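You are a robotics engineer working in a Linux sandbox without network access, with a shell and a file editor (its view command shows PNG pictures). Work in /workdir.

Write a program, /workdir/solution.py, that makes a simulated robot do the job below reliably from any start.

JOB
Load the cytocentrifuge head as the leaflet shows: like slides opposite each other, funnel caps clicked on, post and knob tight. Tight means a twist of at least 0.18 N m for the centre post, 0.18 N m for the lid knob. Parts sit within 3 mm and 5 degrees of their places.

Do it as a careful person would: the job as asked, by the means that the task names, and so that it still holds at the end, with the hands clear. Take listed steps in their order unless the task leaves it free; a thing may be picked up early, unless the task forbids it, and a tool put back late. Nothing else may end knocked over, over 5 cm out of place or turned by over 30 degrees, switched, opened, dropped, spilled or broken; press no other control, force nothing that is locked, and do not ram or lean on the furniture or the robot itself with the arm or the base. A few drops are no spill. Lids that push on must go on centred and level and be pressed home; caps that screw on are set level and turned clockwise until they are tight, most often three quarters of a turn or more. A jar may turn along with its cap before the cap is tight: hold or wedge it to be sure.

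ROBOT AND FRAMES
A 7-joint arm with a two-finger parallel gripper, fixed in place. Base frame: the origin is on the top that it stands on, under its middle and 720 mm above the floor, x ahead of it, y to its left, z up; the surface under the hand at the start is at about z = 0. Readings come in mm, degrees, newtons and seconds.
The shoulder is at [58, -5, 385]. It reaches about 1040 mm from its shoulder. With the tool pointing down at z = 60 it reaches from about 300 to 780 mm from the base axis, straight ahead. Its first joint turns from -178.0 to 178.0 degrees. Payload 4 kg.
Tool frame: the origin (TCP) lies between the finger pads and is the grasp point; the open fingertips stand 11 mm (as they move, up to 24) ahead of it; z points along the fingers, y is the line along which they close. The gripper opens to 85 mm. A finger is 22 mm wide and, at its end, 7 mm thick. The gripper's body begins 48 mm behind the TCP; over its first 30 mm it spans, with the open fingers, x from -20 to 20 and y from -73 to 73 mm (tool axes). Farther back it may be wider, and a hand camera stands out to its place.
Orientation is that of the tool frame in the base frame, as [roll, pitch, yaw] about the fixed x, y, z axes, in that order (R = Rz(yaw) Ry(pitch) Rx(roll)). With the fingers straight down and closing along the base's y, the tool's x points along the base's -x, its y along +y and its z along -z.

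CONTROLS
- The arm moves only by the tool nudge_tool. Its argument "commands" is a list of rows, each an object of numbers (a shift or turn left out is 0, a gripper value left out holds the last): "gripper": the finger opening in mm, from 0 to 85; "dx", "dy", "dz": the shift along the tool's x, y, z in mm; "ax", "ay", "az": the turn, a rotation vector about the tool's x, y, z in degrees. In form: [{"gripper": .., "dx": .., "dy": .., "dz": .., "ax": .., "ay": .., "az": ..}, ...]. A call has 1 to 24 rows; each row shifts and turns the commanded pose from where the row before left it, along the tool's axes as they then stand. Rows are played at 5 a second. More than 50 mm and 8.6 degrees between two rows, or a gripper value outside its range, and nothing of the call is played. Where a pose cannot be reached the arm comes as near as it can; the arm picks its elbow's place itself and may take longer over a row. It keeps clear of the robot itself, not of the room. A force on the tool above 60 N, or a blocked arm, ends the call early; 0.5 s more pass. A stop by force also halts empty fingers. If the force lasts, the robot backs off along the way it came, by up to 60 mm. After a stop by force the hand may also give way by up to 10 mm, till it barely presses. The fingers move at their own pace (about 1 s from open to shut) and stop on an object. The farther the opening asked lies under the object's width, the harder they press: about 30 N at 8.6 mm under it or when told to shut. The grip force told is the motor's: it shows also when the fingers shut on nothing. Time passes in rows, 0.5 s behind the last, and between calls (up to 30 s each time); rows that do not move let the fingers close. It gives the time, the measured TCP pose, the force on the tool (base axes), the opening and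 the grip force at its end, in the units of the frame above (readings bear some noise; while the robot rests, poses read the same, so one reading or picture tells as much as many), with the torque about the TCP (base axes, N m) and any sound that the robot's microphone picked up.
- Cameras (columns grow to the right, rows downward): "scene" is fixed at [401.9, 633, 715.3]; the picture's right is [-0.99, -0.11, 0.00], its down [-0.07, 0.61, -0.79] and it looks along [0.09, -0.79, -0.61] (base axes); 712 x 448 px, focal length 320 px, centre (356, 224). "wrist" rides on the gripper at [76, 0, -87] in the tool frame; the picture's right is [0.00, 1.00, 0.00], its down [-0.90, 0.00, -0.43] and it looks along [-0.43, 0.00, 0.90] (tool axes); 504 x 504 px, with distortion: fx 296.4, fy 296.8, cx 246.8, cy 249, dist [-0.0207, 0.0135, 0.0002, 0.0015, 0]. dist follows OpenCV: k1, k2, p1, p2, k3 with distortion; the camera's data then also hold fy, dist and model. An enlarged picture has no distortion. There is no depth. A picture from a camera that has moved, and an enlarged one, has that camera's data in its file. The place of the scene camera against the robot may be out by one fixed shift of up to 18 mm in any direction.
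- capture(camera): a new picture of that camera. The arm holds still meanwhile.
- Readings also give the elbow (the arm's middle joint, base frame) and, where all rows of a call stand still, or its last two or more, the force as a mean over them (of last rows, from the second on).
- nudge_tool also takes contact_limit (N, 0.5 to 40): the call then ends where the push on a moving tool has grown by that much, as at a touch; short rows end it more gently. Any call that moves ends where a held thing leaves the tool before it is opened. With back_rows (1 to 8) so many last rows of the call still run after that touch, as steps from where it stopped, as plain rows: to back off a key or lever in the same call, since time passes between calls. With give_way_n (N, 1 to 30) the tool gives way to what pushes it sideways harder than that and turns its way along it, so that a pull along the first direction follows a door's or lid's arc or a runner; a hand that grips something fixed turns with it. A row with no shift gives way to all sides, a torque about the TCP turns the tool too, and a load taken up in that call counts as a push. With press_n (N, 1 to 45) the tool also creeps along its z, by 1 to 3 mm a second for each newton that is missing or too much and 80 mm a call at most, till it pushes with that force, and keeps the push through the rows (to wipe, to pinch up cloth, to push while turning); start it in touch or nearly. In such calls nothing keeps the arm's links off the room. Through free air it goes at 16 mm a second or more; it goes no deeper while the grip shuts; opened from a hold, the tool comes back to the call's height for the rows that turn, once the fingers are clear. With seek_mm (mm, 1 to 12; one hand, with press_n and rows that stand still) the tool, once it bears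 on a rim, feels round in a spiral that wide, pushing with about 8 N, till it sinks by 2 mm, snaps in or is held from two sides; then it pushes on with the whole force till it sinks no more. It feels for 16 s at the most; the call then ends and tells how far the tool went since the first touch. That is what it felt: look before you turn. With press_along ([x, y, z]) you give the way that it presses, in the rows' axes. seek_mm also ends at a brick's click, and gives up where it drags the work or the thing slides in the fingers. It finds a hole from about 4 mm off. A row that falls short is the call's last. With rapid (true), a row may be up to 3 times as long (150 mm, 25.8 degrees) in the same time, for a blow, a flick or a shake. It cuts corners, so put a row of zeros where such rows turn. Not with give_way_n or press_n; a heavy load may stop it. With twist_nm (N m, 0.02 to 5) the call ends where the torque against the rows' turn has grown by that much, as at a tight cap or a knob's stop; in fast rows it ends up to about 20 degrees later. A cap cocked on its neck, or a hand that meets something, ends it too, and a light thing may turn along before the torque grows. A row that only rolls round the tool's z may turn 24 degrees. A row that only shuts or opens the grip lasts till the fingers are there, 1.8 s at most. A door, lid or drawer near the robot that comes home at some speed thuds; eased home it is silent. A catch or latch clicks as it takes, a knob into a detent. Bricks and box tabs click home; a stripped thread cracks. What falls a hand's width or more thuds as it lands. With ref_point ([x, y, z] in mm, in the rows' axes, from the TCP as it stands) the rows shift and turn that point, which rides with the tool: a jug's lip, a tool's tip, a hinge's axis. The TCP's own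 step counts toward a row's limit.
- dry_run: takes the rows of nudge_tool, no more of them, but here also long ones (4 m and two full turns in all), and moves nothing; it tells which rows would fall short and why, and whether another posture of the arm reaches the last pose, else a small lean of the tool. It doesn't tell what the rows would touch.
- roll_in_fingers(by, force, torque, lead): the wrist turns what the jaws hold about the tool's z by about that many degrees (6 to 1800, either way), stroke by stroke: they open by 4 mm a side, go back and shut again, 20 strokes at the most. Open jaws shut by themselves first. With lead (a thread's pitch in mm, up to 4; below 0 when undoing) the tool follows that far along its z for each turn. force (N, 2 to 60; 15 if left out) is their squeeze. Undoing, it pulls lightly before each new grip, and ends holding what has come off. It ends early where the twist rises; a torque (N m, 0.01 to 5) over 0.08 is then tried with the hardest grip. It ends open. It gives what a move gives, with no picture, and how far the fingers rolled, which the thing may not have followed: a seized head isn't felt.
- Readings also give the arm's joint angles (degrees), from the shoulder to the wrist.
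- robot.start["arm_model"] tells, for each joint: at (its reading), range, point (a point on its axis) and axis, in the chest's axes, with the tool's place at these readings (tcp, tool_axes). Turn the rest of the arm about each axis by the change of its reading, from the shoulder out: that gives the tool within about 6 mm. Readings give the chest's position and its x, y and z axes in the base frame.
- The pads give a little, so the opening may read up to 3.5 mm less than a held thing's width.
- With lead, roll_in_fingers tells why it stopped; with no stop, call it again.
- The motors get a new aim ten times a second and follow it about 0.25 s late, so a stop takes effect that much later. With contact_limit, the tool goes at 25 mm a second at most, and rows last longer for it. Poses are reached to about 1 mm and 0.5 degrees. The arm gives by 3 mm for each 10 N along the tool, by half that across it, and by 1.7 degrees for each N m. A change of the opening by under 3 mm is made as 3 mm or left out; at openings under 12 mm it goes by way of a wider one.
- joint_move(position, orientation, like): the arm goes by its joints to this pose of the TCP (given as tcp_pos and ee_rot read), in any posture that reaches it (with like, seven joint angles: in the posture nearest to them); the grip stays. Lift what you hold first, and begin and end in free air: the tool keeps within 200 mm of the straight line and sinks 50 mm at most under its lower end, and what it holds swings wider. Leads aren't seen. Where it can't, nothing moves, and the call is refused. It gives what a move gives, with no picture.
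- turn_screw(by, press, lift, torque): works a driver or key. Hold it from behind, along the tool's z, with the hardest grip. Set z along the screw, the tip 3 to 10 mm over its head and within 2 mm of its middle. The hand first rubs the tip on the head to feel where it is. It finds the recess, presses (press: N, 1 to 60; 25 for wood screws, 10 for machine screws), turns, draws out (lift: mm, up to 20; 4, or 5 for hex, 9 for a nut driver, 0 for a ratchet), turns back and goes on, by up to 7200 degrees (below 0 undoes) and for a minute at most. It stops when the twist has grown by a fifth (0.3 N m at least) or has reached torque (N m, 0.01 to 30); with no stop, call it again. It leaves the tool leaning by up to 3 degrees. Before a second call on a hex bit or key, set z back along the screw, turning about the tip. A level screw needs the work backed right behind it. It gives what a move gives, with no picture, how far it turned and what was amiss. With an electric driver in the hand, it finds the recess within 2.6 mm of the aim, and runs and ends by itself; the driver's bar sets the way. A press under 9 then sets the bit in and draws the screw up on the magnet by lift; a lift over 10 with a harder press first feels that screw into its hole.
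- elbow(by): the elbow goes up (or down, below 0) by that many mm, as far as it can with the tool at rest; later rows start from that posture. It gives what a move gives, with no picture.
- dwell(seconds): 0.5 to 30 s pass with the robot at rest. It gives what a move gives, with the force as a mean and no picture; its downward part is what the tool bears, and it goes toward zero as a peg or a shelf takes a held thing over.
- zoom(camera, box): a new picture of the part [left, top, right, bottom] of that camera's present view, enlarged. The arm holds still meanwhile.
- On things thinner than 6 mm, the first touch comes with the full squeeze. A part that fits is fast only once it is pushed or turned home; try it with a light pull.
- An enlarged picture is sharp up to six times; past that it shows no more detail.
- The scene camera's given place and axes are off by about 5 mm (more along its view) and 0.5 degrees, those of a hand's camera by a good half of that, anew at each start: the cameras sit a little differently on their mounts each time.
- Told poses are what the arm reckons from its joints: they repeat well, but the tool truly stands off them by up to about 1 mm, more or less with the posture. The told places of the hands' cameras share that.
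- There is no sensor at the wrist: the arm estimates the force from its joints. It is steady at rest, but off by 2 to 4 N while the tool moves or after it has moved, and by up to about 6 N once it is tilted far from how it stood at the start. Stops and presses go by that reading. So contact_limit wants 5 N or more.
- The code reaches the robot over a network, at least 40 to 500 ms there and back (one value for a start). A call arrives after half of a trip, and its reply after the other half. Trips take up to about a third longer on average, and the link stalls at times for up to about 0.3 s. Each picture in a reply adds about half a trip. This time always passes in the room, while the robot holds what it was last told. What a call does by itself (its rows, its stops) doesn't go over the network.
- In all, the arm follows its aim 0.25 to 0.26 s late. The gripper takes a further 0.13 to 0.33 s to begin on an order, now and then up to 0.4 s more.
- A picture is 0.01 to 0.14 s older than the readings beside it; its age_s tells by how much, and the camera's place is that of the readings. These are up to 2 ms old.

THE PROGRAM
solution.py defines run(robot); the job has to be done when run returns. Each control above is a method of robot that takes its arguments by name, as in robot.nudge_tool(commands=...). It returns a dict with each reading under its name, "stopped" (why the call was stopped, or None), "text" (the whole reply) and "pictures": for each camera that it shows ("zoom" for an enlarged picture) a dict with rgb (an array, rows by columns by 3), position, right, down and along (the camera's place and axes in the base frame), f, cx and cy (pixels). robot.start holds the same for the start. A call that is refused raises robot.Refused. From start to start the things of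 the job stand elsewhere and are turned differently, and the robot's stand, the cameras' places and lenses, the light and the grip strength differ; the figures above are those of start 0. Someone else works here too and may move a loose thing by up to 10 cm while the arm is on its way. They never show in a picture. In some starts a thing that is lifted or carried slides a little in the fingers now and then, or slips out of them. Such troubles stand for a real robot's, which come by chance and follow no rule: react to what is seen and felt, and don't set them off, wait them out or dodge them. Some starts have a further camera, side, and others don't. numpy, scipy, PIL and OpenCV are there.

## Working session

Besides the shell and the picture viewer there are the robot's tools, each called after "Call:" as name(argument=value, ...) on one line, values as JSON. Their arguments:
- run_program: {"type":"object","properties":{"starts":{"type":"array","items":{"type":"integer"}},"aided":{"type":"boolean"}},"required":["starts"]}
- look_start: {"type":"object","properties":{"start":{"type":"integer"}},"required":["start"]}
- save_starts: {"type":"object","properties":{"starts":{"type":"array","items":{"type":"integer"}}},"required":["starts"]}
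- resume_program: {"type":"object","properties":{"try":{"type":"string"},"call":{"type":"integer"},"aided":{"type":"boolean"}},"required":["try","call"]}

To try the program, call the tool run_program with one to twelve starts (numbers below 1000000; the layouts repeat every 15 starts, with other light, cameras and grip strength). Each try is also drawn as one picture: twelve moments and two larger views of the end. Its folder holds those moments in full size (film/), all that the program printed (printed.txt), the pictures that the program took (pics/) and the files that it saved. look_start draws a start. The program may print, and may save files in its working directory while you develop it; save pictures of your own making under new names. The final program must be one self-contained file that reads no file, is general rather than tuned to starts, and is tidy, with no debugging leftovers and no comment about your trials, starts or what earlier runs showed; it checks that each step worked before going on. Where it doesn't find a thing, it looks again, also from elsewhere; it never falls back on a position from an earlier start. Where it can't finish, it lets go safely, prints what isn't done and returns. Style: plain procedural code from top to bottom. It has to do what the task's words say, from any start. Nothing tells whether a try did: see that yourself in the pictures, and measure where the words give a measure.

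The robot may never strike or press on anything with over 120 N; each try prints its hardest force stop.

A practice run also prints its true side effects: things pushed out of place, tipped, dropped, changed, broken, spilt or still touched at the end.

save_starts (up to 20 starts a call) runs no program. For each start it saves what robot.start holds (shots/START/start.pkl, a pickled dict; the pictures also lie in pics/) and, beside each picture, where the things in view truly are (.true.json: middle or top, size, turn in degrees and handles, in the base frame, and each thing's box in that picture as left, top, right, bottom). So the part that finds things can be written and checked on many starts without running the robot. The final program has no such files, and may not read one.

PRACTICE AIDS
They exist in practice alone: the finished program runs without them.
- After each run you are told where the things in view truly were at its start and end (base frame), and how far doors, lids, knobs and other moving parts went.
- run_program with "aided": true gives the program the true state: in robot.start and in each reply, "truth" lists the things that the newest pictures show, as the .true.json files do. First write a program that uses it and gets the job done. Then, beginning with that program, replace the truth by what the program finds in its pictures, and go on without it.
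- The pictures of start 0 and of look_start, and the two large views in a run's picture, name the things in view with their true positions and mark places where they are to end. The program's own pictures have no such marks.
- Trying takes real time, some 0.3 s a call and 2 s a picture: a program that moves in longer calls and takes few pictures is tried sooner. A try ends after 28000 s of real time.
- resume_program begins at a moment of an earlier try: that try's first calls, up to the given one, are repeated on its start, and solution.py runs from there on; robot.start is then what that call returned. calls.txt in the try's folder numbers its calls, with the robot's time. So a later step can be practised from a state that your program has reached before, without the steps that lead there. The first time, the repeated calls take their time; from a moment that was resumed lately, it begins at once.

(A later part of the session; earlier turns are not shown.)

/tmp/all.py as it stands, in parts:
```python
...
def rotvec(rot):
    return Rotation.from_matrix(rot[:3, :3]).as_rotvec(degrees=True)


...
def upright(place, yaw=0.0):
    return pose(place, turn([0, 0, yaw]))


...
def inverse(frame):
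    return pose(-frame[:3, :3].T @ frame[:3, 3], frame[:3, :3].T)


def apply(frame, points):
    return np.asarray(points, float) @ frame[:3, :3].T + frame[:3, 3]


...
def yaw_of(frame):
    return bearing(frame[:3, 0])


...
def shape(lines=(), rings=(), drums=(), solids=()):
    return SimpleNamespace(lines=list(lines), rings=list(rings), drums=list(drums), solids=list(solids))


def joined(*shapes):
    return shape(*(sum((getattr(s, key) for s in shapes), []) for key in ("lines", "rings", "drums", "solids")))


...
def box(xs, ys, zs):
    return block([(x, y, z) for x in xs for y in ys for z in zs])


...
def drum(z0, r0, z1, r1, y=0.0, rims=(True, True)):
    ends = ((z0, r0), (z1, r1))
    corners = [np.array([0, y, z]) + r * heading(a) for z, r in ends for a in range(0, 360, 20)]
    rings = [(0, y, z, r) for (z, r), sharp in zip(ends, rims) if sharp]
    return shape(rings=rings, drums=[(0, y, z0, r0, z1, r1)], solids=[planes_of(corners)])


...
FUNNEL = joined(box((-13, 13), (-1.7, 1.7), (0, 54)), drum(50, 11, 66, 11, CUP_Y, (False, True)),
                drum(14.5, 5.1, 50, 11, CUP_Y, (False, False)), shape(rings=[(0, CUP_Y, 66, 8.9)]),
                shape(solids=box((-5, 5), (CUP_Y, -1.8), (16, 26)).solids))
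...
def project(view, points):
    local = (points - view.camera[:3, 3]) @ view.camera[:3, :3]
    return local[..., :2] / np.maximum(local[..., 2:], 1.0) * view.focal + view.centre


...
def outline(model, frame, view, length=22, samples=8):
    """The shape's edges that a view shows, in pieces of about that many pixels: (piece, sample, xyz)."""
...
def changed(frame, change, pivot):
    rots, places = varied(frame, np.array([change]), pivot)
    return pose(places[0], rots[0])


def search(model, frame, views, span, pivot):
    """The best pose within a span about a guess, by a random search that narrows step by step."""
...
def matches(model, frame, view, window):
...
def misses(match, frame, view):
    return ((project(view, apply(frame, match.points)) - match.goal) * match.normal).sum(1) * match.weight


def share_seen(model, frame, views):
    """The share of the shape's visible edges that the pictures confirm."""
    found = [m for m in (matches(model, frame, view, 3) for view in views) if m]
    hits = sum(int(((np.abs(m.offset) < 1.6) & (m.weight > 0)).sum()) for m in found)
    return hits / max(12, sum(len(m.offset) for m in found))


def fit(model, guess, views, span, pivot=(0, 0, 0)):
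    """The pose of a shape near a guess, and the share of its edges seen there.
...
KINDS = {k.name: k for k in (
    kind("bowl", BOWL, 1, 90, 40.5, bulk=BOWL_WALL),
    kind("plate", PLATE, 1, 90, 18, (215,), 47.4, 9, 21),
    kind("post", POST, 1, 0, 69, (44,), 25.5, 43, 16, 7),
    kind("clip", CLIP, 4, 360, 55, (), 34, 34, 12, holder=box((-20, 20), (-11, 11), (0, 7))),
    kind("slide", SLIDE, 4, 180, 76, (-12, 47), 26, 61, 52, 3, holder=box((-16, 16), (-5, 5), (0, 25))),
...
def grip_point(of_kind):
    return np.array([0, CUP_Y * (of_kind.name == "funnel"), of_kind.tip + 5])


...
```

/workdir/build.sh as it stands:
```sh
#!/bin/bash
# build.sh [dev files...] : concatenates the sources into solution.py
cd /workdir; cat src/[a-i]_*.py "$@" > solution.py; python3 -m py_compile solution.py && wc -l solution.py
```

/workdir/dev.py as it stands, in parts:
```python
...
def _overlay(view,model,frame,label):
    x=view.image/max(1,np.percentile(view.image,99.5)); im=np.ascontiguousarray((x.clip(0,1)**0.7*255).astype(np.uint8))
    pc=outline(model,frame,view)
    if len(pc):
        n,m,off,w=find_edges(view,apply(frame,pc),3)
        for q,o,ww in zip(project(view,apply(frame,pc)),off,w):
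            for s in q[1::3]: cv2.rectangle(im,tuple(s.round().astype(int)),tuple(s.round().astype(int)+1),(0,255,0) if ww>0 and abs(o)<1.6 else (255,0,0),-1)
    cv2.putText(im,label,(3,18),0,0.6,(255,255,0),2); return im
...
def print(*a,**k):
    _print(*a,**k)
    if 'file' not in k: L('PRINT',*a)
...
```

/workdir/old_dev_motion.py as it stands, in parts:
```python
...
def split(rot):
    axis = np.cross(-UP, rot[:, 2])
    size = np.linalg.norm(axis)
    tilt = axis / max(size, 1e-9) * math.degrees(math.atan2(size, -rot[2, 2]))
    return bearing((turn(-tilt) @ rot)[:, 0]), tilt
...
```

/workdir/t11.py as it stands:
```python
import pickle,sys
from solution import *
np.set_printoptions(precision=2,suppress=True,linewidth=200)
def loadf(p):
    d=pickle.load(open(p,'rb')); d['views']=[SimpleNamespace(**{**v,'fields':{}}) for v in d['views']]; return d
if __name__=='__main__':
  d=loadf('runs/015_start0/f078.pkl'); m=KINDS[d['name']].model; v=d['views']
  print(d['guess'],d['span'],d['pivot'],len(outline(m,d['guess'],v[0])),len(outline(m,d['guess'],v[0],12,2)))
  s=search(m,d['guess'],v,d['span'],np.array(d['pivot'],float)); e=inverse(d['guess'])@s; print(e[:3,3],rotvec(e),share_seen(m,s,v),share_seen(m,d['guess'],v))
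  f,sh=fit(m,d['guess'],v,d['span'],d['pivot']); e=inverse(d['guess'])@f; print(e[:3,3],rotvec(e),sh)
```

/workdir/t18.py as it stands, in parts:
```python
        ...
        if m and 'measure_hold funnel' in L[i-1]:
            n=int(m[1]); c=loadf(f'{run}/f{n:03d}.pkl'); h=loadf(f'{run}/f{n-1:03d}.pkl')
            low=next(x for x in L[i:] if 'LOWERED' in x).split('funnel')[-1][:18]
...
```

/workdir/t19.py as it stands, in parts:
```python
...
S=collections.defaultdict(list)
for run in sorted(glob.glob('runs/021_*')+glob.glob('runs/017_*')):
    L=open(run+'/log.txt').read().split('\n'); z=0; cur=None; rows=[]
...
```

Call:
resume_program(try="021_start29", call=227, aided=true)

```text
start 29: the program crashed; ended at 582 s after 3 calls; force stops 0; side effects: cy funnel2 is still touched; picture: runs/023_start29/film.png
truly, at the start (base frame, mm): rotor bowl middle [523.0, -51.0, 26.0], turned 132.0 degrees; carrier plate middle [316.0, 92.0, 16.0], turned 133.0 degrees; slide clip middle [496.0, 177.0, 33.0], turned 133.0 degrees; cell slide middle [450.0, 135.0, 42.0], turned 133.0 degrees; sample funnel middle [905.0, -230.0, 37.0], turned 134.0 degrees; slide clip middle [448.0, 228.0, 33.0], turned 133.0 degrees; cell slide middle [355.0, 238.0, 42.0], turned 133.0 degrees; sample funnel middle [857.0, -179.0, 37.0], turned 134.0 degrees; slide clip middle [401.0, 280.0, 33.0], turned 133.0 degrees; cell slide middle [403.0, 186.0, 42.0], turned 133.0 degrees; sample funnel middle [809.0, -128.0, 37.0], turned 134.0 degrees; slide clip middle [353.0, 331.0, 33.0], turned 133.0 degrees; cell slide middle [308.0, 289.0, 42.0], turned 133.0 degrees; sample funnel middle [761.0, -78.0, 37.0], turned 134.0 degrees; rotor lid middle [727.0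, -310.0, 52.0], turned 134.0 degrees; funnel cap middle [693.0, -129.0, 10.0], turned 134.0 degrees
truly, at the end (base frame, mm): rotor bowl middle [523.0, -51.0, 26.0], turned 132.0 degrees; carrier plate middle [524.0, -50.0, 24.0], turned 132.0 degrees; slide clip middle [478.0, 2.0, 47.0], turned 42.0 degrees; cell slide middle [573.0, -105.0, 62.0], turned -138.0 degrees; sample funnel middle [905.0, -230.0, 37.0], turned 134.0 degrees; slide clip middle [472.0, -97.0, 47.0], turned 132.0 degrees; cell slide middle [468.0, -99.0, 62.0], turned 131.0 degrees; sample funnel middle [857.0, -179.0, 37.0], turned 134.0 degrees; slide clip middle [571.0, -102.0, 47.0], turned -138.0 degrees; cell slide middle [476.0, 5.0, 62.0], turned 42.0 degrees; sample funnel middle [562.0, -92.0, 108.0], turned -140.0 degrees; slide clip middle [576.0, -4.0, 47.0], turned -49.0 degrees; cell slide middle [579.0, -1.0, 62.0], turned -49.0 degrees; sample funnel middle [761.0, -78.0, 37.0], turned 134.0 degrees; rotor lid middle [727.0, -310.0, 52.0], turned 134.0 degrees; funnel cap middle [693.0, -129.0, 10.0], turned 134.0 degrees
Traceback (most recent call last):
  File "solution.py", line 1378, in run
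    shot(robot,'0')
    ~~~~^^^^^^^^^^^
  File "solution.py", line 1371, in shot
    cv2.imwrite(f'w_{tag}.png',np.array(p['rgb'],np.uint8)[:,:,::-1]); pickle.dump((p,rep['tcp_pos'],rep['ee_rot']),open(f'w_{tag}.pkl','wb'))
                                                                                      ~~~^^^^^^^^^^^
KeyError: 'tcp_pos'
```

```bash
cd /workdir && sed -i "s/pickle.dump((p,rep\['tcp_pos'\],rep\['ee_rot'\]),/pickle.dump(p,/" exp4.py && ./build.sh exp4.py
```

```text
1379 solution.py
```

Call:
resume_program(try="021_start29", call=227, aided=true)

```text
start 29: the program ran to its end; ended at 585 s after 7 calls; force stops 0; side effects: cy funnel2 is still touched; picture: runs/024_start29/film.png
truly, at the start (base frame, mm): rotor bowl middle [523.0, -51.0, 26.0], turned 132.0 degrees; carrier plate middle [316.0, 92.0, 16.0], turned 133.0 degrees; slide clip middle [496.0, 177.0, 33.0], turned 133.0 degrees; cell slide middle [450.0, 135.0, 42.0], turned 133.0 degrees; sample funnel middle [905.0, -230.0, 37.0], turned 134.0 degrees; slide clip middle [448.0, 228.0, 33.0], turned 133.0 degrees; cell slide middle [355.0, 238.0, 42.0], turned 133.0 degrees; sample funnel middle [857.0, -179.0, 37.0], turned 134.0 degrees; slide clip middle [401.0, 280.0, 33.0], turned 133.0 degrees; cell slide middle [403.0, 186.0, 42.0], turned 133.0 degrees; sample funnel middle [809.0, -128.0, 37.0], turned 134.0 degrees; slide clip middle [353.0, 331.0, 33.0], turned 133.0 degrees; cell slide middle [308.0, 289.0, 42.0], turned 133.0 degrees; sample funnel middle [761.0, -78.0, 37.0], turned 134.0 degrees; rotor lid middle [727.0, -310.0, 52.0], turned 134.0 degrees; funnel cap middle [693.0, -129.0, 10.0], turned 134.0 degrees
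truly, at the end (base frame, mm): rotor bowl middle [523.0, -51.0, 26.0], turned 132.0 degrees; carrier plate middle [524.0, -50.0, 24.0], turned 132.0 degrees; slide clip middle [478.0, 2.0, 47.0], turned 42.0 degrees; cell slide middle [573.0, -105.0, 62.0], turned -138.0 degrees; sample funnel middle [905.0, -230.0, 37.0], turned 134.0 degrees; slide clip middle [472.0, -97.0, 47.0], turned 132.0 degrees; cell slide middle [468.0, -99.0, 62.0], turned 131.0 degrees; sample funnel middle [857.0, -179.0, 37.0], turned 134.0 degrees; slide clip middle [571.0, -102.0, 47.0], turned -138.0 degrees; cell slide middle [476.0, 5.0, 62.0], turned 42.0 degrees; sample funnel middle [562.0, -92.0, 103.0], turned -140.0 degrees; slide clip middle [576.0, -4.0, 47.0], turned -49.0 degrees; cell slide middle [579.0, -1.0, 62.0], turned -49.0 degrees; sample funnel middle [761.0, -78.0, 37.0], turned 134.0 degrees; rotor lid middle [727.0, -310.0, 52.0], turned 134.0 degrees; funnel cap middle [693.0, -129.0, 10.0], turned 134.0 degrees
0 {'name': 'cell slide', 'centre': [573.0, -105.0, 62.0], 'size': [26.0, 1.0, 76.0], 'yaw': -138.0, 'tilt': 0, 'foot_top_z': [24.0, 100.0]}
0 {'name': 'slide clip', 'centre': [571.0, -102.0, 47.0], 'size': [34.0, 16.0, 58.0], 'yaw': -138.0, 'tilt': 0, 'foot_top_z': [18.0, 76.0]}
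0 {'name': 'sample funnel', 'centre': [562.0, -92.0, 108.0], 'size': [26.0, 32.0, 66.0], 'yaw': -140.0, 'tilt': 2, 'foot_top_z': [74.0, 142.0]}
[559.0, -88.8, 148.2] [-1.1, 0.6, 1.4]
1 {'name': 'cell slide', 'centre': [573.0, -105.0, 62.0], 'size': [26.0, 1.0, 76.0], 'yaw': -138.0, 'tilt': 0, 'foot_top_z': [24.0, 100.0]}
1 {'name': 'slide clip', 'centre': [571.0, -102.0, 47.0], 'size': [34.0, 16.0, 58.0], 'yaw': -138.0, 'tilt': 0, 'foot_top_z': [18.0, 76.0]}
1 {'name': 'sample funnel', 'centre': [562.0, -92.0, 103.0], 'size': [26.0, 32.0, 66.0], 'yaw': -140.0, 'tilt': 2, 'foot_top_z': [69.0, 137.0]}
```

```bash
cd /workdir && python3 -c "
import cv2,numpy as np
r='runs/024_start29/'
ims=[cv2.imread(r+n) for n in ('x_0.png','x_1.png','w_0.png','w_1.png')]
print([i.shape for i in ims])
ims=[cv2.resize(((i/np.percentile(i,99.5)).clip(0,1)**0.8*255).astype(np.uint8),(700,700),interpolation=cv2.INTER_CUBIC) for i in ims]
cv2.imwrite('v/a.png',np.vstack([np.hstack(ims[:2]),np.hstack(ims[2:])]))"
```

```text
[(448, 712, 3), (448, 712, 3), (504, 504, 3), (504, 504, 3)]
```

View /workdir/v/a.png

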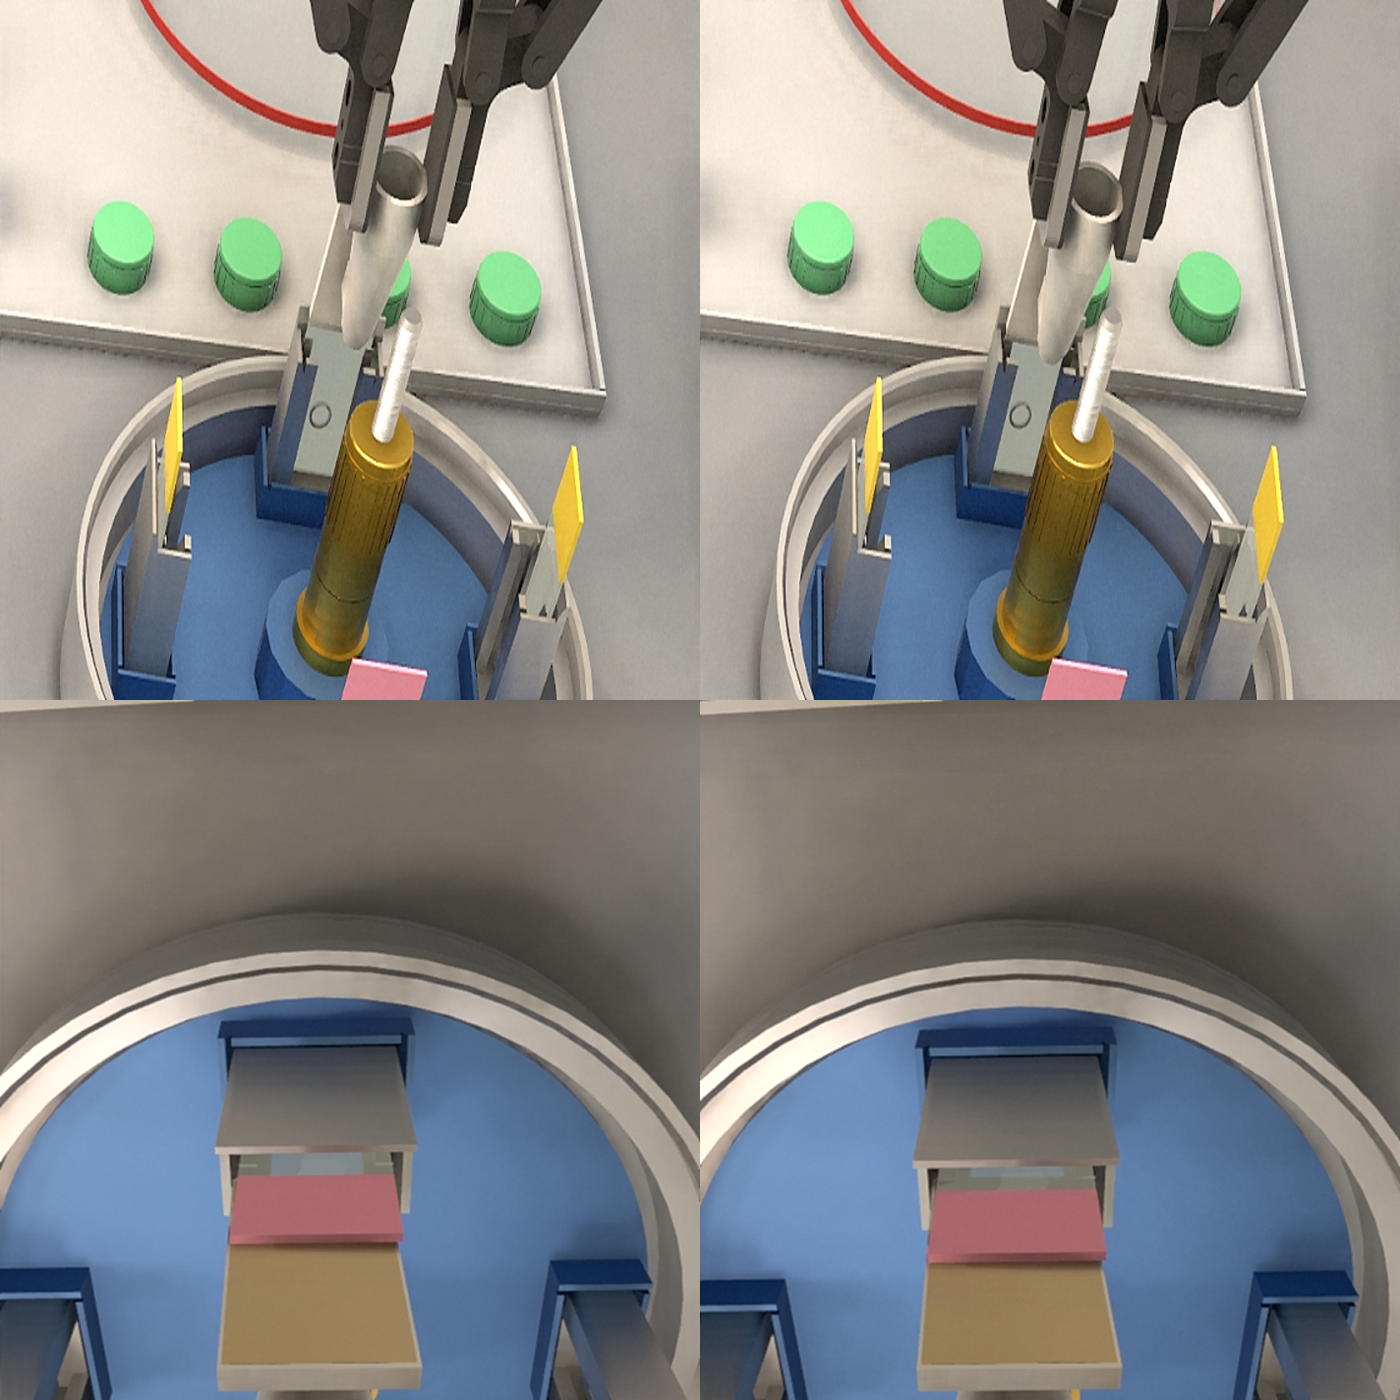

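```bash
cd /workdir && grep -E "FIT" runs/021_start29/log.txt | grep -E "clip" | cut -c1-130 | head -40
```

```text
90   FIT 23 measure_loose clip 0.92 d [-0.4 -0.8  0. ] [0.  0.  0.3] at [496.5 177.2   4. ] y133.0 tilt0.0
90   FIT 24 measure_loose clip 0.54 d [0.4 0.4 0. ] [0.  0.  0.5] at [496.3 176.9   4. ] y-46.8 tilt0.0
98   FIT 26 measure_hold clip 0.81 d [-0.1  0.4 -0.7] [ 0.  -0.   0.1] at [477.    1.1  68.8] y42.3 tilt0.1
103   FIT 28 stands_in clip 0.96 d [-0.  -0.   0.6] [ 0.  0. -0.] at [477.8   1.4  17.9] y42.3 tilt0.0
105   FIT 29 measure_loose clip 0.92 d [-0.4 -0.9  0. ] [0.  0.  0.1] at [448.9 228.3   4. ] y133.1 tilt0.0
105   FIT 30 measure_loose clip 0.57 d [0.4 0.8 0. ] [ 0.   0.  -0.7] at [448.8 228.2   4. ] y-47.7 tilt0.0
113   FIT 32 measure_hold clip 0.79 d [-0.3  0.5 -0.4] [0.  0.  0.6] at [472.1 -97.2  68.7] y132.8 tilt0.3
113   FIT 33 measure_hold clip 0.83 d [ 0.   0.4 -0.2] [ 0.1 -0.5  0.1] at [472.  -96.9  68.9] y132.3 tilt0.6
118   FIT 35 stands_in clip 0.91 d [-0.1 -0.  -0.1] [ 0.   0.  -0.5] at [471.9 -97.1  17.7] y131.8 tilt0.0
120   FIT 36 measure_loose clip 0.94 d [-0.4 -1.8  0. ] [0.  0.  1.1] at [353.8 331.1   4. ] y133.0 tilt0.0
120   FIT 37 measure_loose clip 0.58 d [0.4 1.5 0. ] [0.  0.  1.2] at [353.5 330.8   4. ] y-46.8 tilt0.0
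129   FIT 39 measure_hold clip 0.80 d [ 0.1  0.6 -0.2] [-0.  -0.   0.1] at [575.5  -2.8  69.8] y-47.7 tilt0.1
129   FIT 40 measure_hold clip 0.83 d [0.2 0.8 0. ] [ 0.5 -0.1 -0.1] at [575.8  -2.8  70. ] y-47.8 tilt0.5
134   FIT 42 stands_in clip 0.95 d [ 0.  -0.2  0.2] [0.  0.  0.1] at [576.4  -3.8  17.9] y-48.1 tilt0.0
137   FIT 43 measure_loose clip 0.92 d [-0.5 -1.3  0. ] [0.  0.  0.1] at [401.2 279.8   4. ] y133.0 tilt0.0
137   FIT 44 measure_loose clip 0.55 d [0.5 1.4 0. ] [0.  0.  0.5] at [401.2 279.8   4. ] y-46.6 tilt0.0
145   FIT 46 measure_hold clip 0.86 d [-0.3 -0.3  0. ] [ 0.  -0.   0.3] at [ 571.9 -101.5   69.6] y-137.4 tilt0.2
150   FIT 48 stands_in clip 0.96 d [-0.1  0.  -0.3] [ 0.   0.  -0.1] at [ 571.  -102.6   17.8] y-138.1 tilt0.0
160   FIT 52 insert clip 0.92 d [-0.3  0.7  0. ] [ 0.   0.  -0.1] at [ 571.2 -103.    18. ] y-138.1 tilt0.0
177   FIT 58 insert clip 0.91 d [ 1.  -0.6  0. ] [0.  0.  0.1] at [477.9   1.5  18. ] y42.2 tilt0.0
193   FIT 64 insert clip 0.88 d [1.  0.6 0. ] [ 0.   0.  -0.1] at [576.7  -4.2  18. ] y-48.1 tilt0.0
210   FIT 69 insert clip 0.91 d [ 0.6 -0.8  0. ] [ 0.   0.  -0.2] at [471.8 -96.6  18. ] y131.8 tilt0.0
226   FIT 76 insert clip 0.97 d [-0.3 -0.4  0. ] [0.  0.  0.1] at [ 571.1 -102.6   18. ] y-137.9 tilt0.0
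233   FIT 80 insert clip 0.77 d [-0.3  1.5  0. ] [0. 0. 0.] at [ 572.3 -103.5   18. ] y-137.9 tilt0.0
242   FIT 84 insert clip 0.64 d [-0.1  3.4  0. ] [ 0.   0.  -0.4] at [ 574.6 -106.    18. ] y-138.3 tilt0.0
249   FIT 87 insert clip 0.41 d [ 0.8 -0.1  0. ] [0. 0. 0.] at [ 573.9 -106.4   18. ] y-138.3 tilt0.0
253   FIT 90 insert clip 0.45 d [ 0.5 -0.6  0. ] [ 0.   0.  -0.1] at [ 573.8 -105.9   18. ] y-138.4 tilt0.0
305   FIT 102 insert clip 1.00 d [-0.5  0.1  0. ] [ 0.   0.  -0.3] at [576.4  -3.7  18. ] y-48.4 tilt0.0
321   FIT 109 insert clip 0.52 d [ 0.6 -3.6  0. ] [0.  0.  0.1] at [ 571.7 -103.7   18. ] y-138.2 tilt0.0
325   FIT 112 insert clip 0.61 d [ 0.3 -3.7  0. ] [0.  0.  0.3] at [ 571.9 -103.4   18. ] y-138.1 tilt0.0
509   FIT 177 insert clip 0.63 d [ 0.  -0.2  0. ] [0.  0.  0.2] at [ 571.7 -103.3   18. ] y-137.9 tilt0.0
520   FIT 180 insert clip 0.93 d [-0.1 -1.3  0. ] [ 0.   0.  -0.1] at [ 570.9 -102.3   18. ] y-138.0 tilt0.0
556   FIT 191 insert clip 1.00 d [-0.8 -0.3  0. ] [0.  0.  0.3] at [472.5 -97.   18. ] y132.1 tilt0.0
```

```bash
cd /workdir && cat > t20.py <<'EOF'
from t11 import *
ims=[]
for n in map(int,sys.argv[2:]):
    d=loadf(f'runs/{sys.argv[1]}/f{n:03d}.pkl'); v=d['views'][0]
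    c=project(v,apply(d['frame'],(0,0,48))); s=v.focal*24/np.linalg.norm(v.camera[:3,3]-apply(d['frame'],(0,0,48)))
    M=np.array([[350/s,0,350-c[0]*350/s],[0,350/s,350-c[1]*350/s]])
    i=cv2.warpAffine(v.image,M,(700,700),flags=cv2.INTER_CUBIC); i=((i/np.percentile(i,99.5)).clip(0,1)**0.7*255).astype(np.uint8)
    for y in range(-8,9,2):
        p=project(v,apply(d['frame'],(18.5,y,52)))@M[:,:2].T+M[:,2]; cv2.circle(i,tuple(p.round().astype(int)),2,(255,0,0),-1); cv2.putText(i,str(y),tuple(p.round().astype(int)+4),0,0.4,(255,0,0))
    ims.append(i[:,:,::-1])
cv2.imwrite('v/a.png',np.vstack([np.hstack(ims[:2]),np.hstack(ims[2:])]))
EOF
./build.sh; python3 t20.py 021_start29 23 28 52 58
```

```text
1360 solution.py
```

View /workdir/v/a.png

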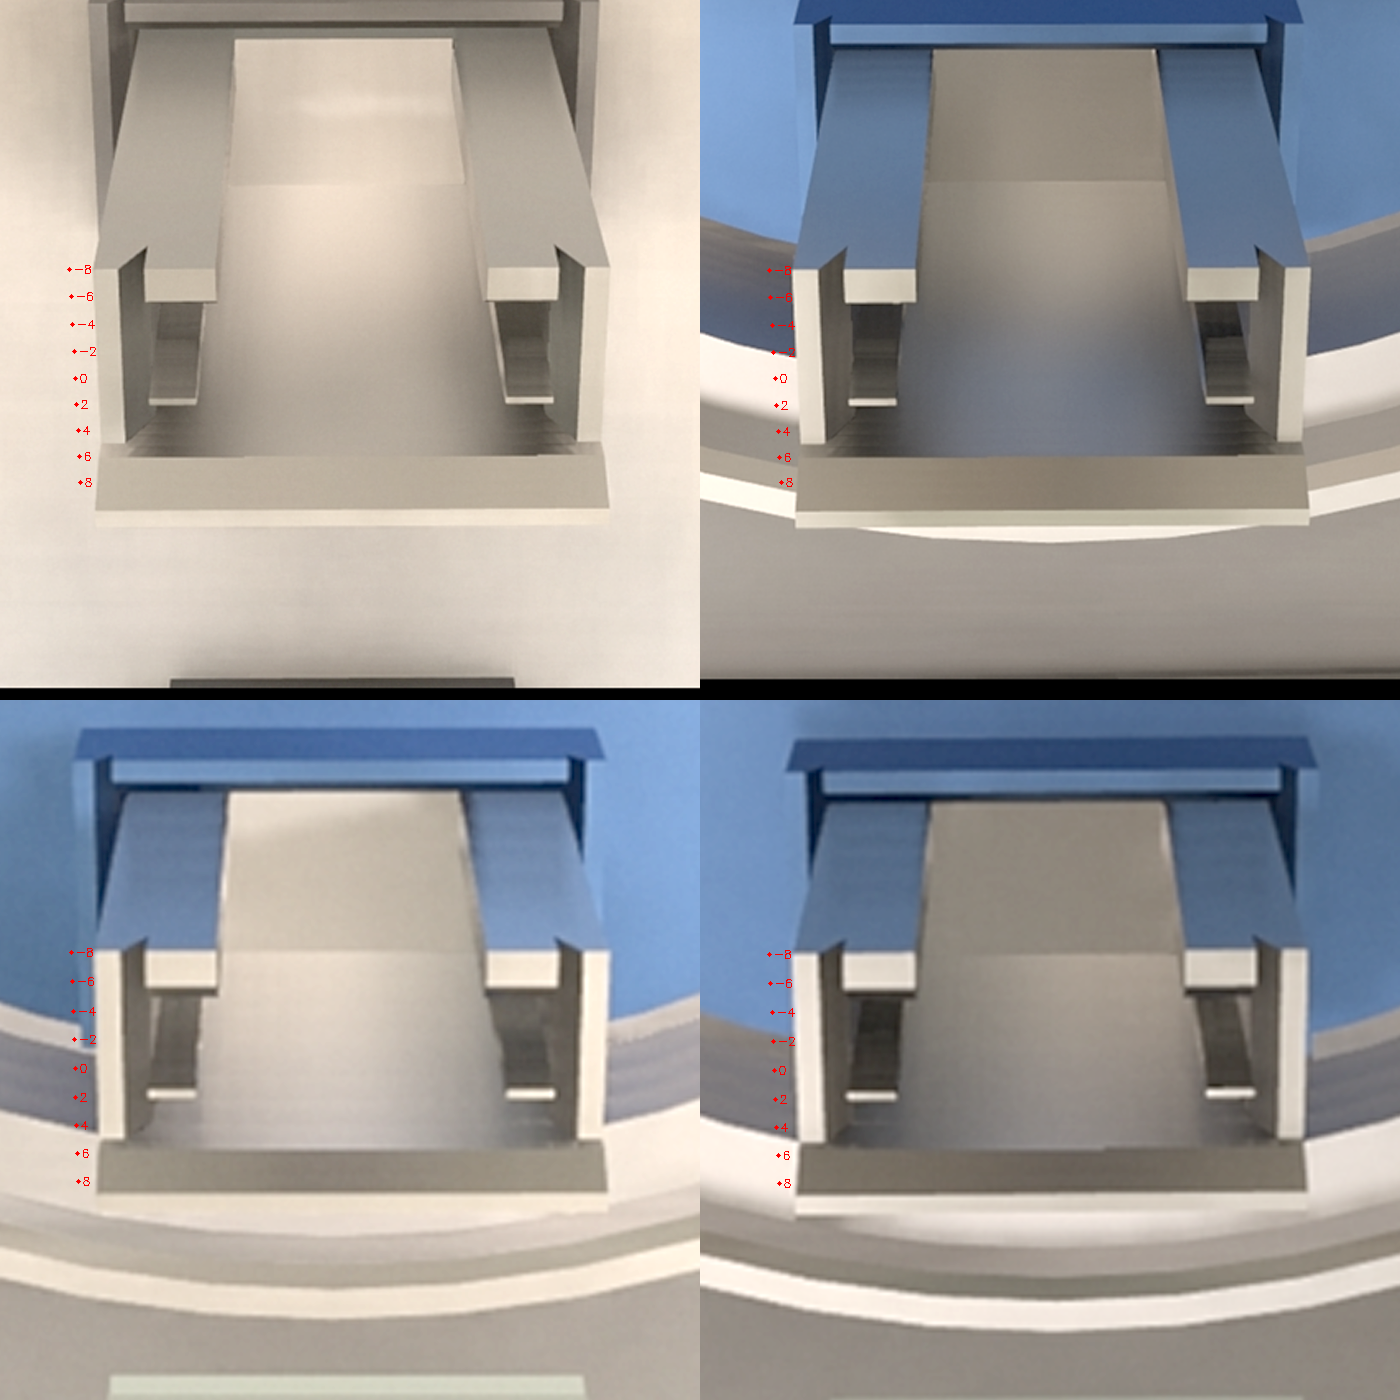

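```bash
cd /workdir && cat > t21.py <<'EOF'
from t11 import *
exec(open('dev.py').read().split('def _overlay')[1].join(['def _overlay','']).split('_fit,_measure')[0])
ims=[]
for a in sys.argv[1:]:
    r,n=a.split(':'); d=loadf(f'runs/{r}/f{int(n):03d}.pkl'); v=d['views']
    ims.append(_overlay(v[0],FUNNEL,d['frame'],'%.2f'%share_seen(FUNNEL,d['frame'],v)))
    f,s=fit(FUNNEL,d['frame'],v,(2,2,3,4,4,4),grip_point(KINDS['funnel'])); e=inverse(d['frame'])@f; print(e[:3,3],rotvec(e))
    ims.append(_overlay(v[0],FUNNEL,f,'%.2f'%s))
ims=[cv2.resize(i[:,:,::-1],(800,800),interpolation=cv2.INTER_CUBIC) for i in ims]
cv2.imwrite('v/a.png',np.vstack([np.hstack(ims[i:i+2]) for i in range(0,len(ims),2)]))
EOF
python3 t21.py 021_start29:75
```

```text
[-0.59  1.12  0.67] [ 0.58  1.1  -1.19]
```

View /workdir/v/a.png

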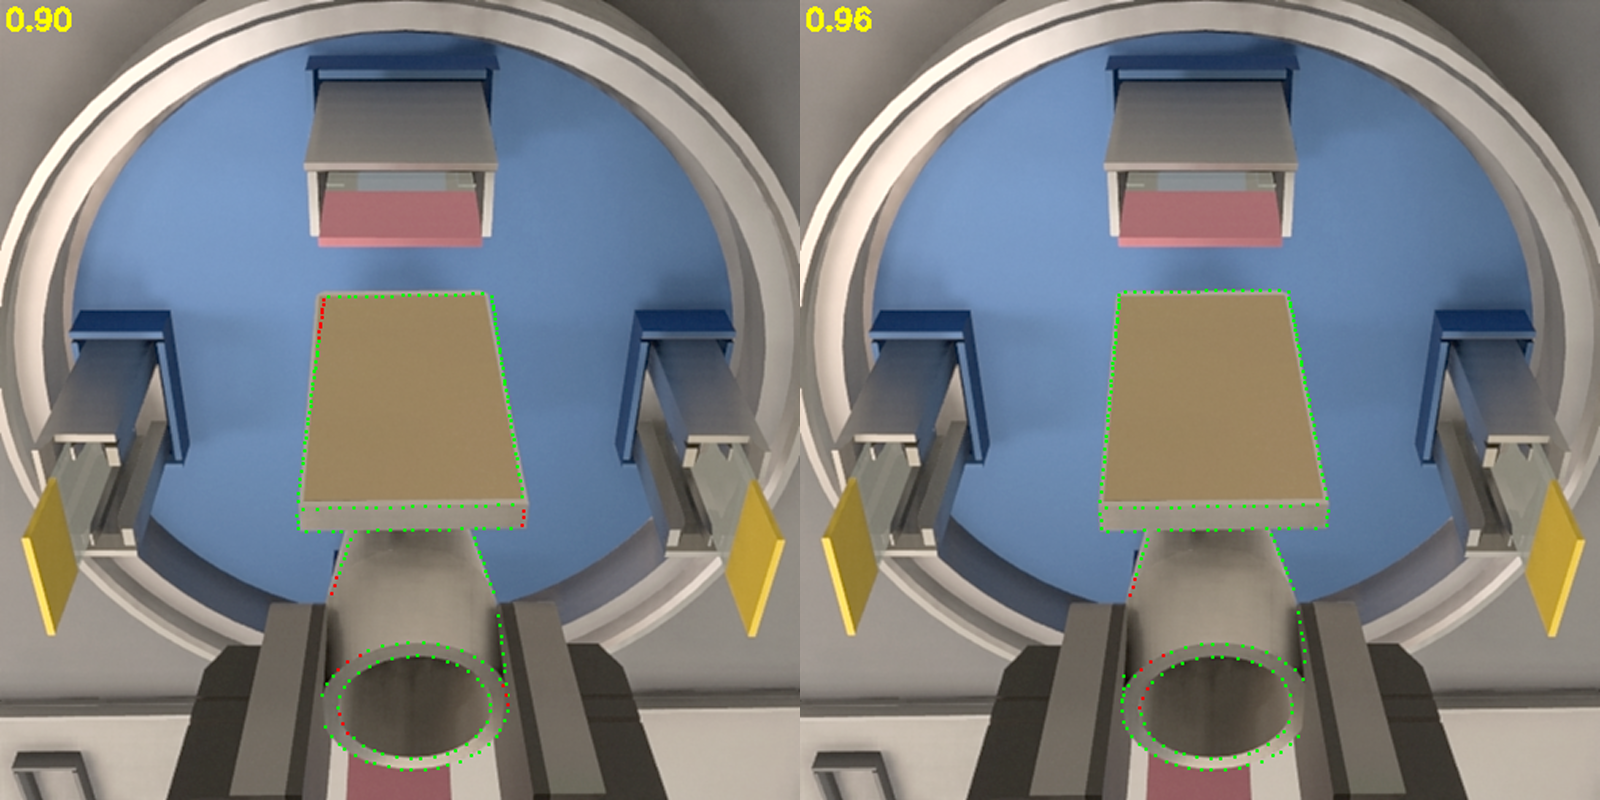

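```bash
cd /workdir && cat > t22.py <<'EOF'
# bundle adjustment of the funnel's dimensions
from t11 import *
import glob,re,random
import scipy.sparse as sp
names='y0 y1 hw H cy cw c0 c1 cupy ro ri top zc rb zb'.split()
P0=np.array([-1.7,1.6,13,54,1.9,12,1,53,-19.1,11,8.9,66,50,5.1,14.5])
def model(p):
    y0,y1,hw,H,cy,cw,c0,c1,cupy,ro,ri,top,zc,rb,zb=p
    cs=np.array([(cw,cy,c0),(cw,cy,c1),(-cw,cy,c1),(-cw,cy,c0)])
    return joined(box((-hw,hw),(y0,y1),(0,H)),shape([cs[[i,i-1]] for i in range(4)]),drum(zc,ro,top,ro,cupy,(False,True)),
       drum(zb,rb,zc,ro,cupy,(False,False)),shape(rings=[(0,cupy,top,ri)]),shape(solids=box((-5,5),(cupy,y0-0.1),(16,26)).solids))
D=[]
for run in sorted(glob.glob('runs/021_*')+glob.glob('runs/017_*')):
    for l in open(run+'/log.txt'):
        m=re.search(r'FIT (\d+) (measure_hold|measure_loose) funnel (\S+)',l)
        if m and float(m[3])>(0.8 if m[2]=='measure_hold' else 0.88): D.append((run,int(m[1]),m[2]))
random.seed(1); random.shuffle(D); D=[d for d in D if d[2]=='measure_hold'][:50]+[d for d in D if d[2]!='measure_hold'][:30]
V=[]
for run,n,who in D:
    d=loadf(f'{run}/f{n:03d}.pkl'); v=d['views'][0]
    if np.linalg.norm(v.camera[:3,3]-d['frame'][:3,3])>300: continue
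    f,s=fit(model(P0),d['frame'],[v],(2,2,3,3,3,3),grip_point(KINDS['funnel'])); v.fields={}
    if s>0.8: V.append([v,f,who])
print(len(V))
p=P0.copy()
for it in range(4):
    M=model(p); Ms=[model(p+1e-3*np.eye(len(p))[k]) for k in range(len(p))]
    H=np.zeros((len(p),len(p))); g=np.zeros(len(p)); tot=[]; keep=[]
    for e in V:
        v,f,who=e; m=matches(M,f,v,3); r0=misses(m,f,v); J=np.zeros((len(r0),len(p))); ok=True
        for k,Mk in enumerate(Ms):
            pc=outline(Mk,f,v).mean(1); dist=np.linalg.norm(m.points[:,None]-pc[None],axis=-1); q=pc[dist.argmin(1)]; q=np.where(dist.min(1)[:,None]<0.02,q,m.points)
            J[:,k]=(misses(SimpleNamespace(**{**vars(m),'points':q}),f,v)-r0)/1e-3
        Jp=np.array([(misses(m,changed(f,1e-3*np.eye(6)[k],np.zeros(3)),v)-r0)/1e-3 for k in range(6)]).T
        w=1/(1+(r0/0.6)**2); A=Jp.T*w@Jp+np.diag([0.01,0.01,0.01,0.05,0.05,0.01]); B=Jp.T*w@J; a=Jp.T*w@r0; Ai=np.linalg.inv(A)
        H+=J.T*w@J-B.T@Ai@B; g+=J.T*w@r0-B.T@Ai@a; keep.append((Ai,a,B)); tot.append(np.abs(r0[m.weight>0]))
    pri=np.ones(len(p))*2; pri[[2,11]]=1e6; pri[4]=1e6
    dp=-np.linalg.solve(H+np.diag(pri),g+pri*(p-P0)); p+=dp
    for e,(Ai,a,B) in zip(V,keep): e[1]=changed(e[1],-Ai@(a+B@dp),np.zeros(3))
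    print(it,'%.3f'%np.median(np.concatenate(tot)),' '.join('%s %.2f'%x for x in zip(names,p)),flush=True)
for who in ('measure_hold','measure_loose'):
    t=np.array([rotvec(inverse(upright((0,0,0),yaw_of(f)))@f)[:2].tolist()+[f[2,3]] for v,f,w in V if w==who]); print(who,np.median(t,0),t.std(0))
print(np.sqrt(np.diag(np.linalg.inv(H+np.diag(pri))))*0.5)
EOF
time python3 t22.py
```

```text
25
0 0.291 y0 -1.79 y1 1.70 hw 13.00 H 53.90 cy 1.90 cw 12.35 c0 0.57 c1 53.09 cupy -19.10 ro 10.98 ri 8.92 top 66.00 zc 49.70 rb 5.31 zb 14.46
1 0.157 y0 -1.81 y1 1.73 hw 13.00 H 53.86 cy 1.90 cw 12.47 c0 0.45 c1 53.09 cupy -19.06 ro 10.97 ri 8.92 top 66.00 zc 49.62 rb 5.42 zb 14.45
2 0.133 y0 -1.79 y1 1.75 hw 13.00 H 53.84 cy 1.90 cw 12.53 c0 0.41 c1 53.07 cupy -19.02 ro 10.96 ri 8.92 top 66.00 zc 49.58 rb 5.48 zb 14.44
3 0.139 y0 -1.78 y1 1.76 hw 13.00 H 53.84 cy 1.90 cw 12.56 c0 0.40 c1 53.08 cupy -18.98 ro 10.95 ri 8.91 top 66.00 zc 49.56 rb 5.55 zb 14.43
measure_hold [ 0.54  0.39 59.28] [ 2.04  1.59 23.61]
measure_loose [ 0.25 -0.08  4.49] [0.14 0.35 0.12]
[0.01 0.01 0.   0.03 0.   0.01 0.07 0.04 0.03 0.01 0.01 0.   0.13 0.07 0.35]
real	0m30.164s
user	0m42.522s
sys	0m1.547s
```

```bash
cd /workdir && cat > t23.py <<'EOF'
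from t11 import *
import glob,re
from scipy.ndimage import map_coordinates
# profile across the rib: brightness at clip-frame points (x=+-11.5, y, z)
rows=[]
for run in sorted(glob.glob('runs/021_*'))[:6]:
    for l in open(run+'/log.txt'):
        m=re.search(r'FIT (\d+) (stands_in|insert) clip (\S+)',l)
        if m and float(m[3])>0.93:
            d=loadf(f'{run}/f{int(m[1]):03d}.pkl'); v=d['views'][0]; f=d['frame']; eye=apply(inverse(f),v.camera[:3,3])
            ys=np.arange(-1,4,0.05); g=v.image.mean(-1).astype(float); prof=0
            for x in (-12.3,-11.5,-10.8,10.8,11.5,12.3):
                px=project(v,apply(f,np.c_[np.full_like(ys,x),ys,np.full_like(ys,52)])); prof=prof+map_coordinates(g,px.T[::-1],order=3)
            p=gaussian_filter1d(prof,3)-gaussian_filter1d(prof,14); rows.append((eye[1]/(eye[2]-52),ys[p.argmax()],p.max()/prof.mean(),m[2]))
for r in sorted(rows): print('%.2f %.2f %.2f %s'%r,end=' | ')
EOF
python3 t23.py
```

```text
-0.53 1.80 1.19 stands_in | -0.53 1.80 2.81 stands_in | -0.53 1.85 1.78 stands_in | -0.53 1.85 1.50 stands_in | -0.52 1.80 1.76 stands_in | -0.52 1.80 2.13 stands_in | -0.52 1.80 1.63 stands_in | -0.52 1.80 1.55 stands_in | -0.51 1.85 1.25 stands_in | -0.51 1.85 1.45 stands_in | -0.51 1.80 1.57 stands_in | -0.51 1.85 2.49 stands_in | -0.48 1.85 1.58 stands_in | -0.34 1.85 1.44 insert | -0.32 1.80 1.38 insert | -0.31 1.85 1.62 insert | -0.31 1.80 0.76 insert | 0.27 1.45 0.07 insert | 0.28 1.10 0.04 insert | 0.28 1.85 0.14 insert | 0.28 1.90 0.31 insert | 0.28 1.05 0.06 insert | 0.28 3.10 0.10 insert | 0.28 2.15 0.07 insert | 0.29 0.95 0.06 insert | 0.29 2.90 0.20 insert | 0.29 1.85 0.17 insert | 0.30 2.00 0.13 insert | 0.30 1.90 0.13 insert | 0.30 0.85 0.04 insert | 0.30 1.90 0.23 insert | 0.30 1.85 0.12 insert | 0.34 1.75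 0.25 insert | 0.39 1.70 0.19 insert | 0.40 1.65 0.09 insert | 0.45 1.85 0.12 insert | 0.47 1.75 0.09 insert | 
```

```bash
cd /workdir && python3 - <<'EOF'
import glob,re,collections,numpy as np
S=collections.defaultdict(list)
for run in sorted(glob.glob('runs/01[5-7]_*')+glob.glob('runs/021_*')):
    for l in open(run+'/log.txt'):
        m=re.search(r'LOWERED (\w+) \[(.*?)\] \[(.*?)\]',l)
        if m: S[m[1]].append((run[5:],np.array(m[2].split(),float)))
for k,v in S.items():
    a=np.array([x for _,x in v]); ok=a[:,2]<{'post':7,'knob':8,'cap':4}.get(k,3)
    print(k,len(a),'fail',(~ok).sum(),'mean',a[ok].mean(0).round(2),'sd',a[ok].std(0).round(2),'zmax',a[ok,2].max(),'zmin',a[ok,2].min())
    if k!='funnel': print('   ',[(r,x.tolist()) for (r,x),o in zip(v,ok) if not o])
EOF
grep -h "PRINT" runs/01[5-7]_*/log.txt runs/021_*/log.txt | cut -d' ' -f2- | sed 's/\[.*//' | sort | uniq -c | sort -rn
```

```text
plate 25 fail 0 mean [ 0.13  0.09 -0.25] sd [0.21 0.27 0.46] zmax 0.8 zmin -1.2
    []
post 25 fail 0 mean [-0.86 -0.53  2.63] sd [0.66 0.43 0.79] zmax 5.0 zmin 1.4
    []
clip 96 fail 0 mean [-0.    0.1  -0.21] sd [0.29 0.29 0.48] zmax 1.3 zmin -1.4
    []
slide 97 fail 1 mean [-0.06 -0.04 -0.59] sd [0.5  0.4  0.68] zmax 2.6 zmin -2.2
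    [('016_start2', [-0.6, -0.8, 44.6])]
funnel 158 fail 28 mean [-0.31 -0.59 -0.66] sd [0.68 0.76 0.93] zmax 0.9 zmin -6.4
cap 79 fail 4 mean [ 0.77 -0.27  0.4 ] sd [0.71 0.57 0.6 ] zmax 1.8 zmin -0.8
    [('017_start5', [-0.7, -0.4, 5.4]), ('017_start8', [-0.4, 0.2, 4.0]), ('017_start8', [-0.4, 0.7, 5.1]), ('021_start22', [-0.0, -0.2, 5.3])]
lid 83 fail 42 mean [ 0.37 -0.27  1.01] sd [0.5  0.57 1.31] zmax 2.9 zmin -1.0
    [('016_start0', [0.6, 0.3, 3.2]), ('016_start0', [0.8, -0.1, 3.0]), ('016_start0', [0.6, -0.0, 3.0]), ('016_start0', [0.3, 0.4, 3.0]), ('016_start0', [0.5, 0.2, 3.3]), ('016_start1', [0.2, -0.1, 4.2]), ('016_start1', [0.4, 0.0, 8.6]), ('016_start1', [0.9, -0.2, 8.2]), ('016_start1', [1.3, 0.0, 8.0]), ('016_start1', [1.7, 0.0, 8.2]), ('016_start1', [-0.0, 0.1, 3.0]), ('016_start1', [0.7, 0.1, 3.9]), ('016_start1', [0.3, -0.0, 4.4]), ('016_start1', [0.3, 0.2, 4.3]), ('016_start1', [-0.3, 0.0, 4.5]), ('016_start1', [-0.2, -0.1, 3.6]), ('016_start1', [0.8, -0.6, 4.4]), ('016_start1', [-0.4, -0.7, 4.5]), ('016_start1', [0.1, 0.1, 3.5]), ('016_start1', [0.8, -0.0, 3.7]), ('016_start1', [0.5, 0.1, 4.0]), ('016_start1', [0.2, 0.0, 4.3]), ('016_start1', [1.1, -0.3, 4.3]), ('016_start1', [0.3, 0.2, 4.0]), ('016_start1', [0.1, 1.0, 4.0]), ('016_start1', [1.4, 0.1, 7.9]), ('016_start1', [1.4, 0.2, 7.5]), ('016_start1', [1.4, -0.7, 8.3]), ('016_start1', [1.6, 0.3, 8.0]), ('016_start1', [1.2, -0.1, 7.8]), ('016_start1', [1.3, -0.2, 3.8]), ('016_start1', [-0.0, -0.1, 3.7]), ('016_start1', [0.5, -0.1, 3.4]), ('016_start1', [-0.8, 0.5, 8.6]), ('016_start1', [1.2, -0.4, 8.0]), ('016_start1', [1.3, 0.2, 7.6]), ('016_start1', [0.7, -0.5, 8.5]), ('016_start1', [0.6, 0.7, 3.4]), ('016_start1', [0.8, 0.0, 3.5]), ('016_start1', [1.0, -0.3, 3.9]), ('016_start2', [0.9, -0.6,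 3.2]), ('017_start5', [-0.5, 0.5, 4.2])]
knob 18 fail 2 mean [-0.09 -0.12  3.06] sd [0.21 0.2  0.33] zmax 4.1 zmin 2.6
    [('016_start2', [0.0, 0.4, 11.2]), ('017_start9', [0.5, 0.1, 11.9])]
     16 PRINT the head is loaded
     13 PRINT the lid does not stand in its seat
     12 PRINT the funnel is not where it was
      9 PRINT a funnel is not to be found
      7 PRINT the lid does not go into its seat
      6 PRINT the clip was not where it had been
      5 PRINT the arm did not get to 
      4 PRINT not done: funnels, caps, lid, knob
      3 PRINT the funnel cannot be set down
      3 PRINT not done: lid, knob
      3 PRINT a lid could not be put in
      3 PRINT a funnel could not be put in
      2 PRINT the funnel does not sit in the fingers as it should
      2 PRINT the funnel does not go into its seat
      2 PRINT the fingers did not close on the cap
      2 PRINT the clip is not where it was
      2 PRINT the cap is not where it was
      1 PRINT there is no way to take the funnel
      1 PRINT there is no way to take the clip
      1 PRINT the lid is not where it was
      1 PRINT the lid cannot be set down
      1 PRINT the funnel was not where it had been
      1 PRINT the funnel has slipped out of the fingers
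      1 PRINT the funnel does not stand in its seat
      1 PRINT the fingers did not close on the knob
      1 PRINT the clip has slipped out of the fingers
      1 PRINT not done: plate, post, clips, slides, funnels, caps, lid, knob
      1 PRINT a slide is not to be found
```

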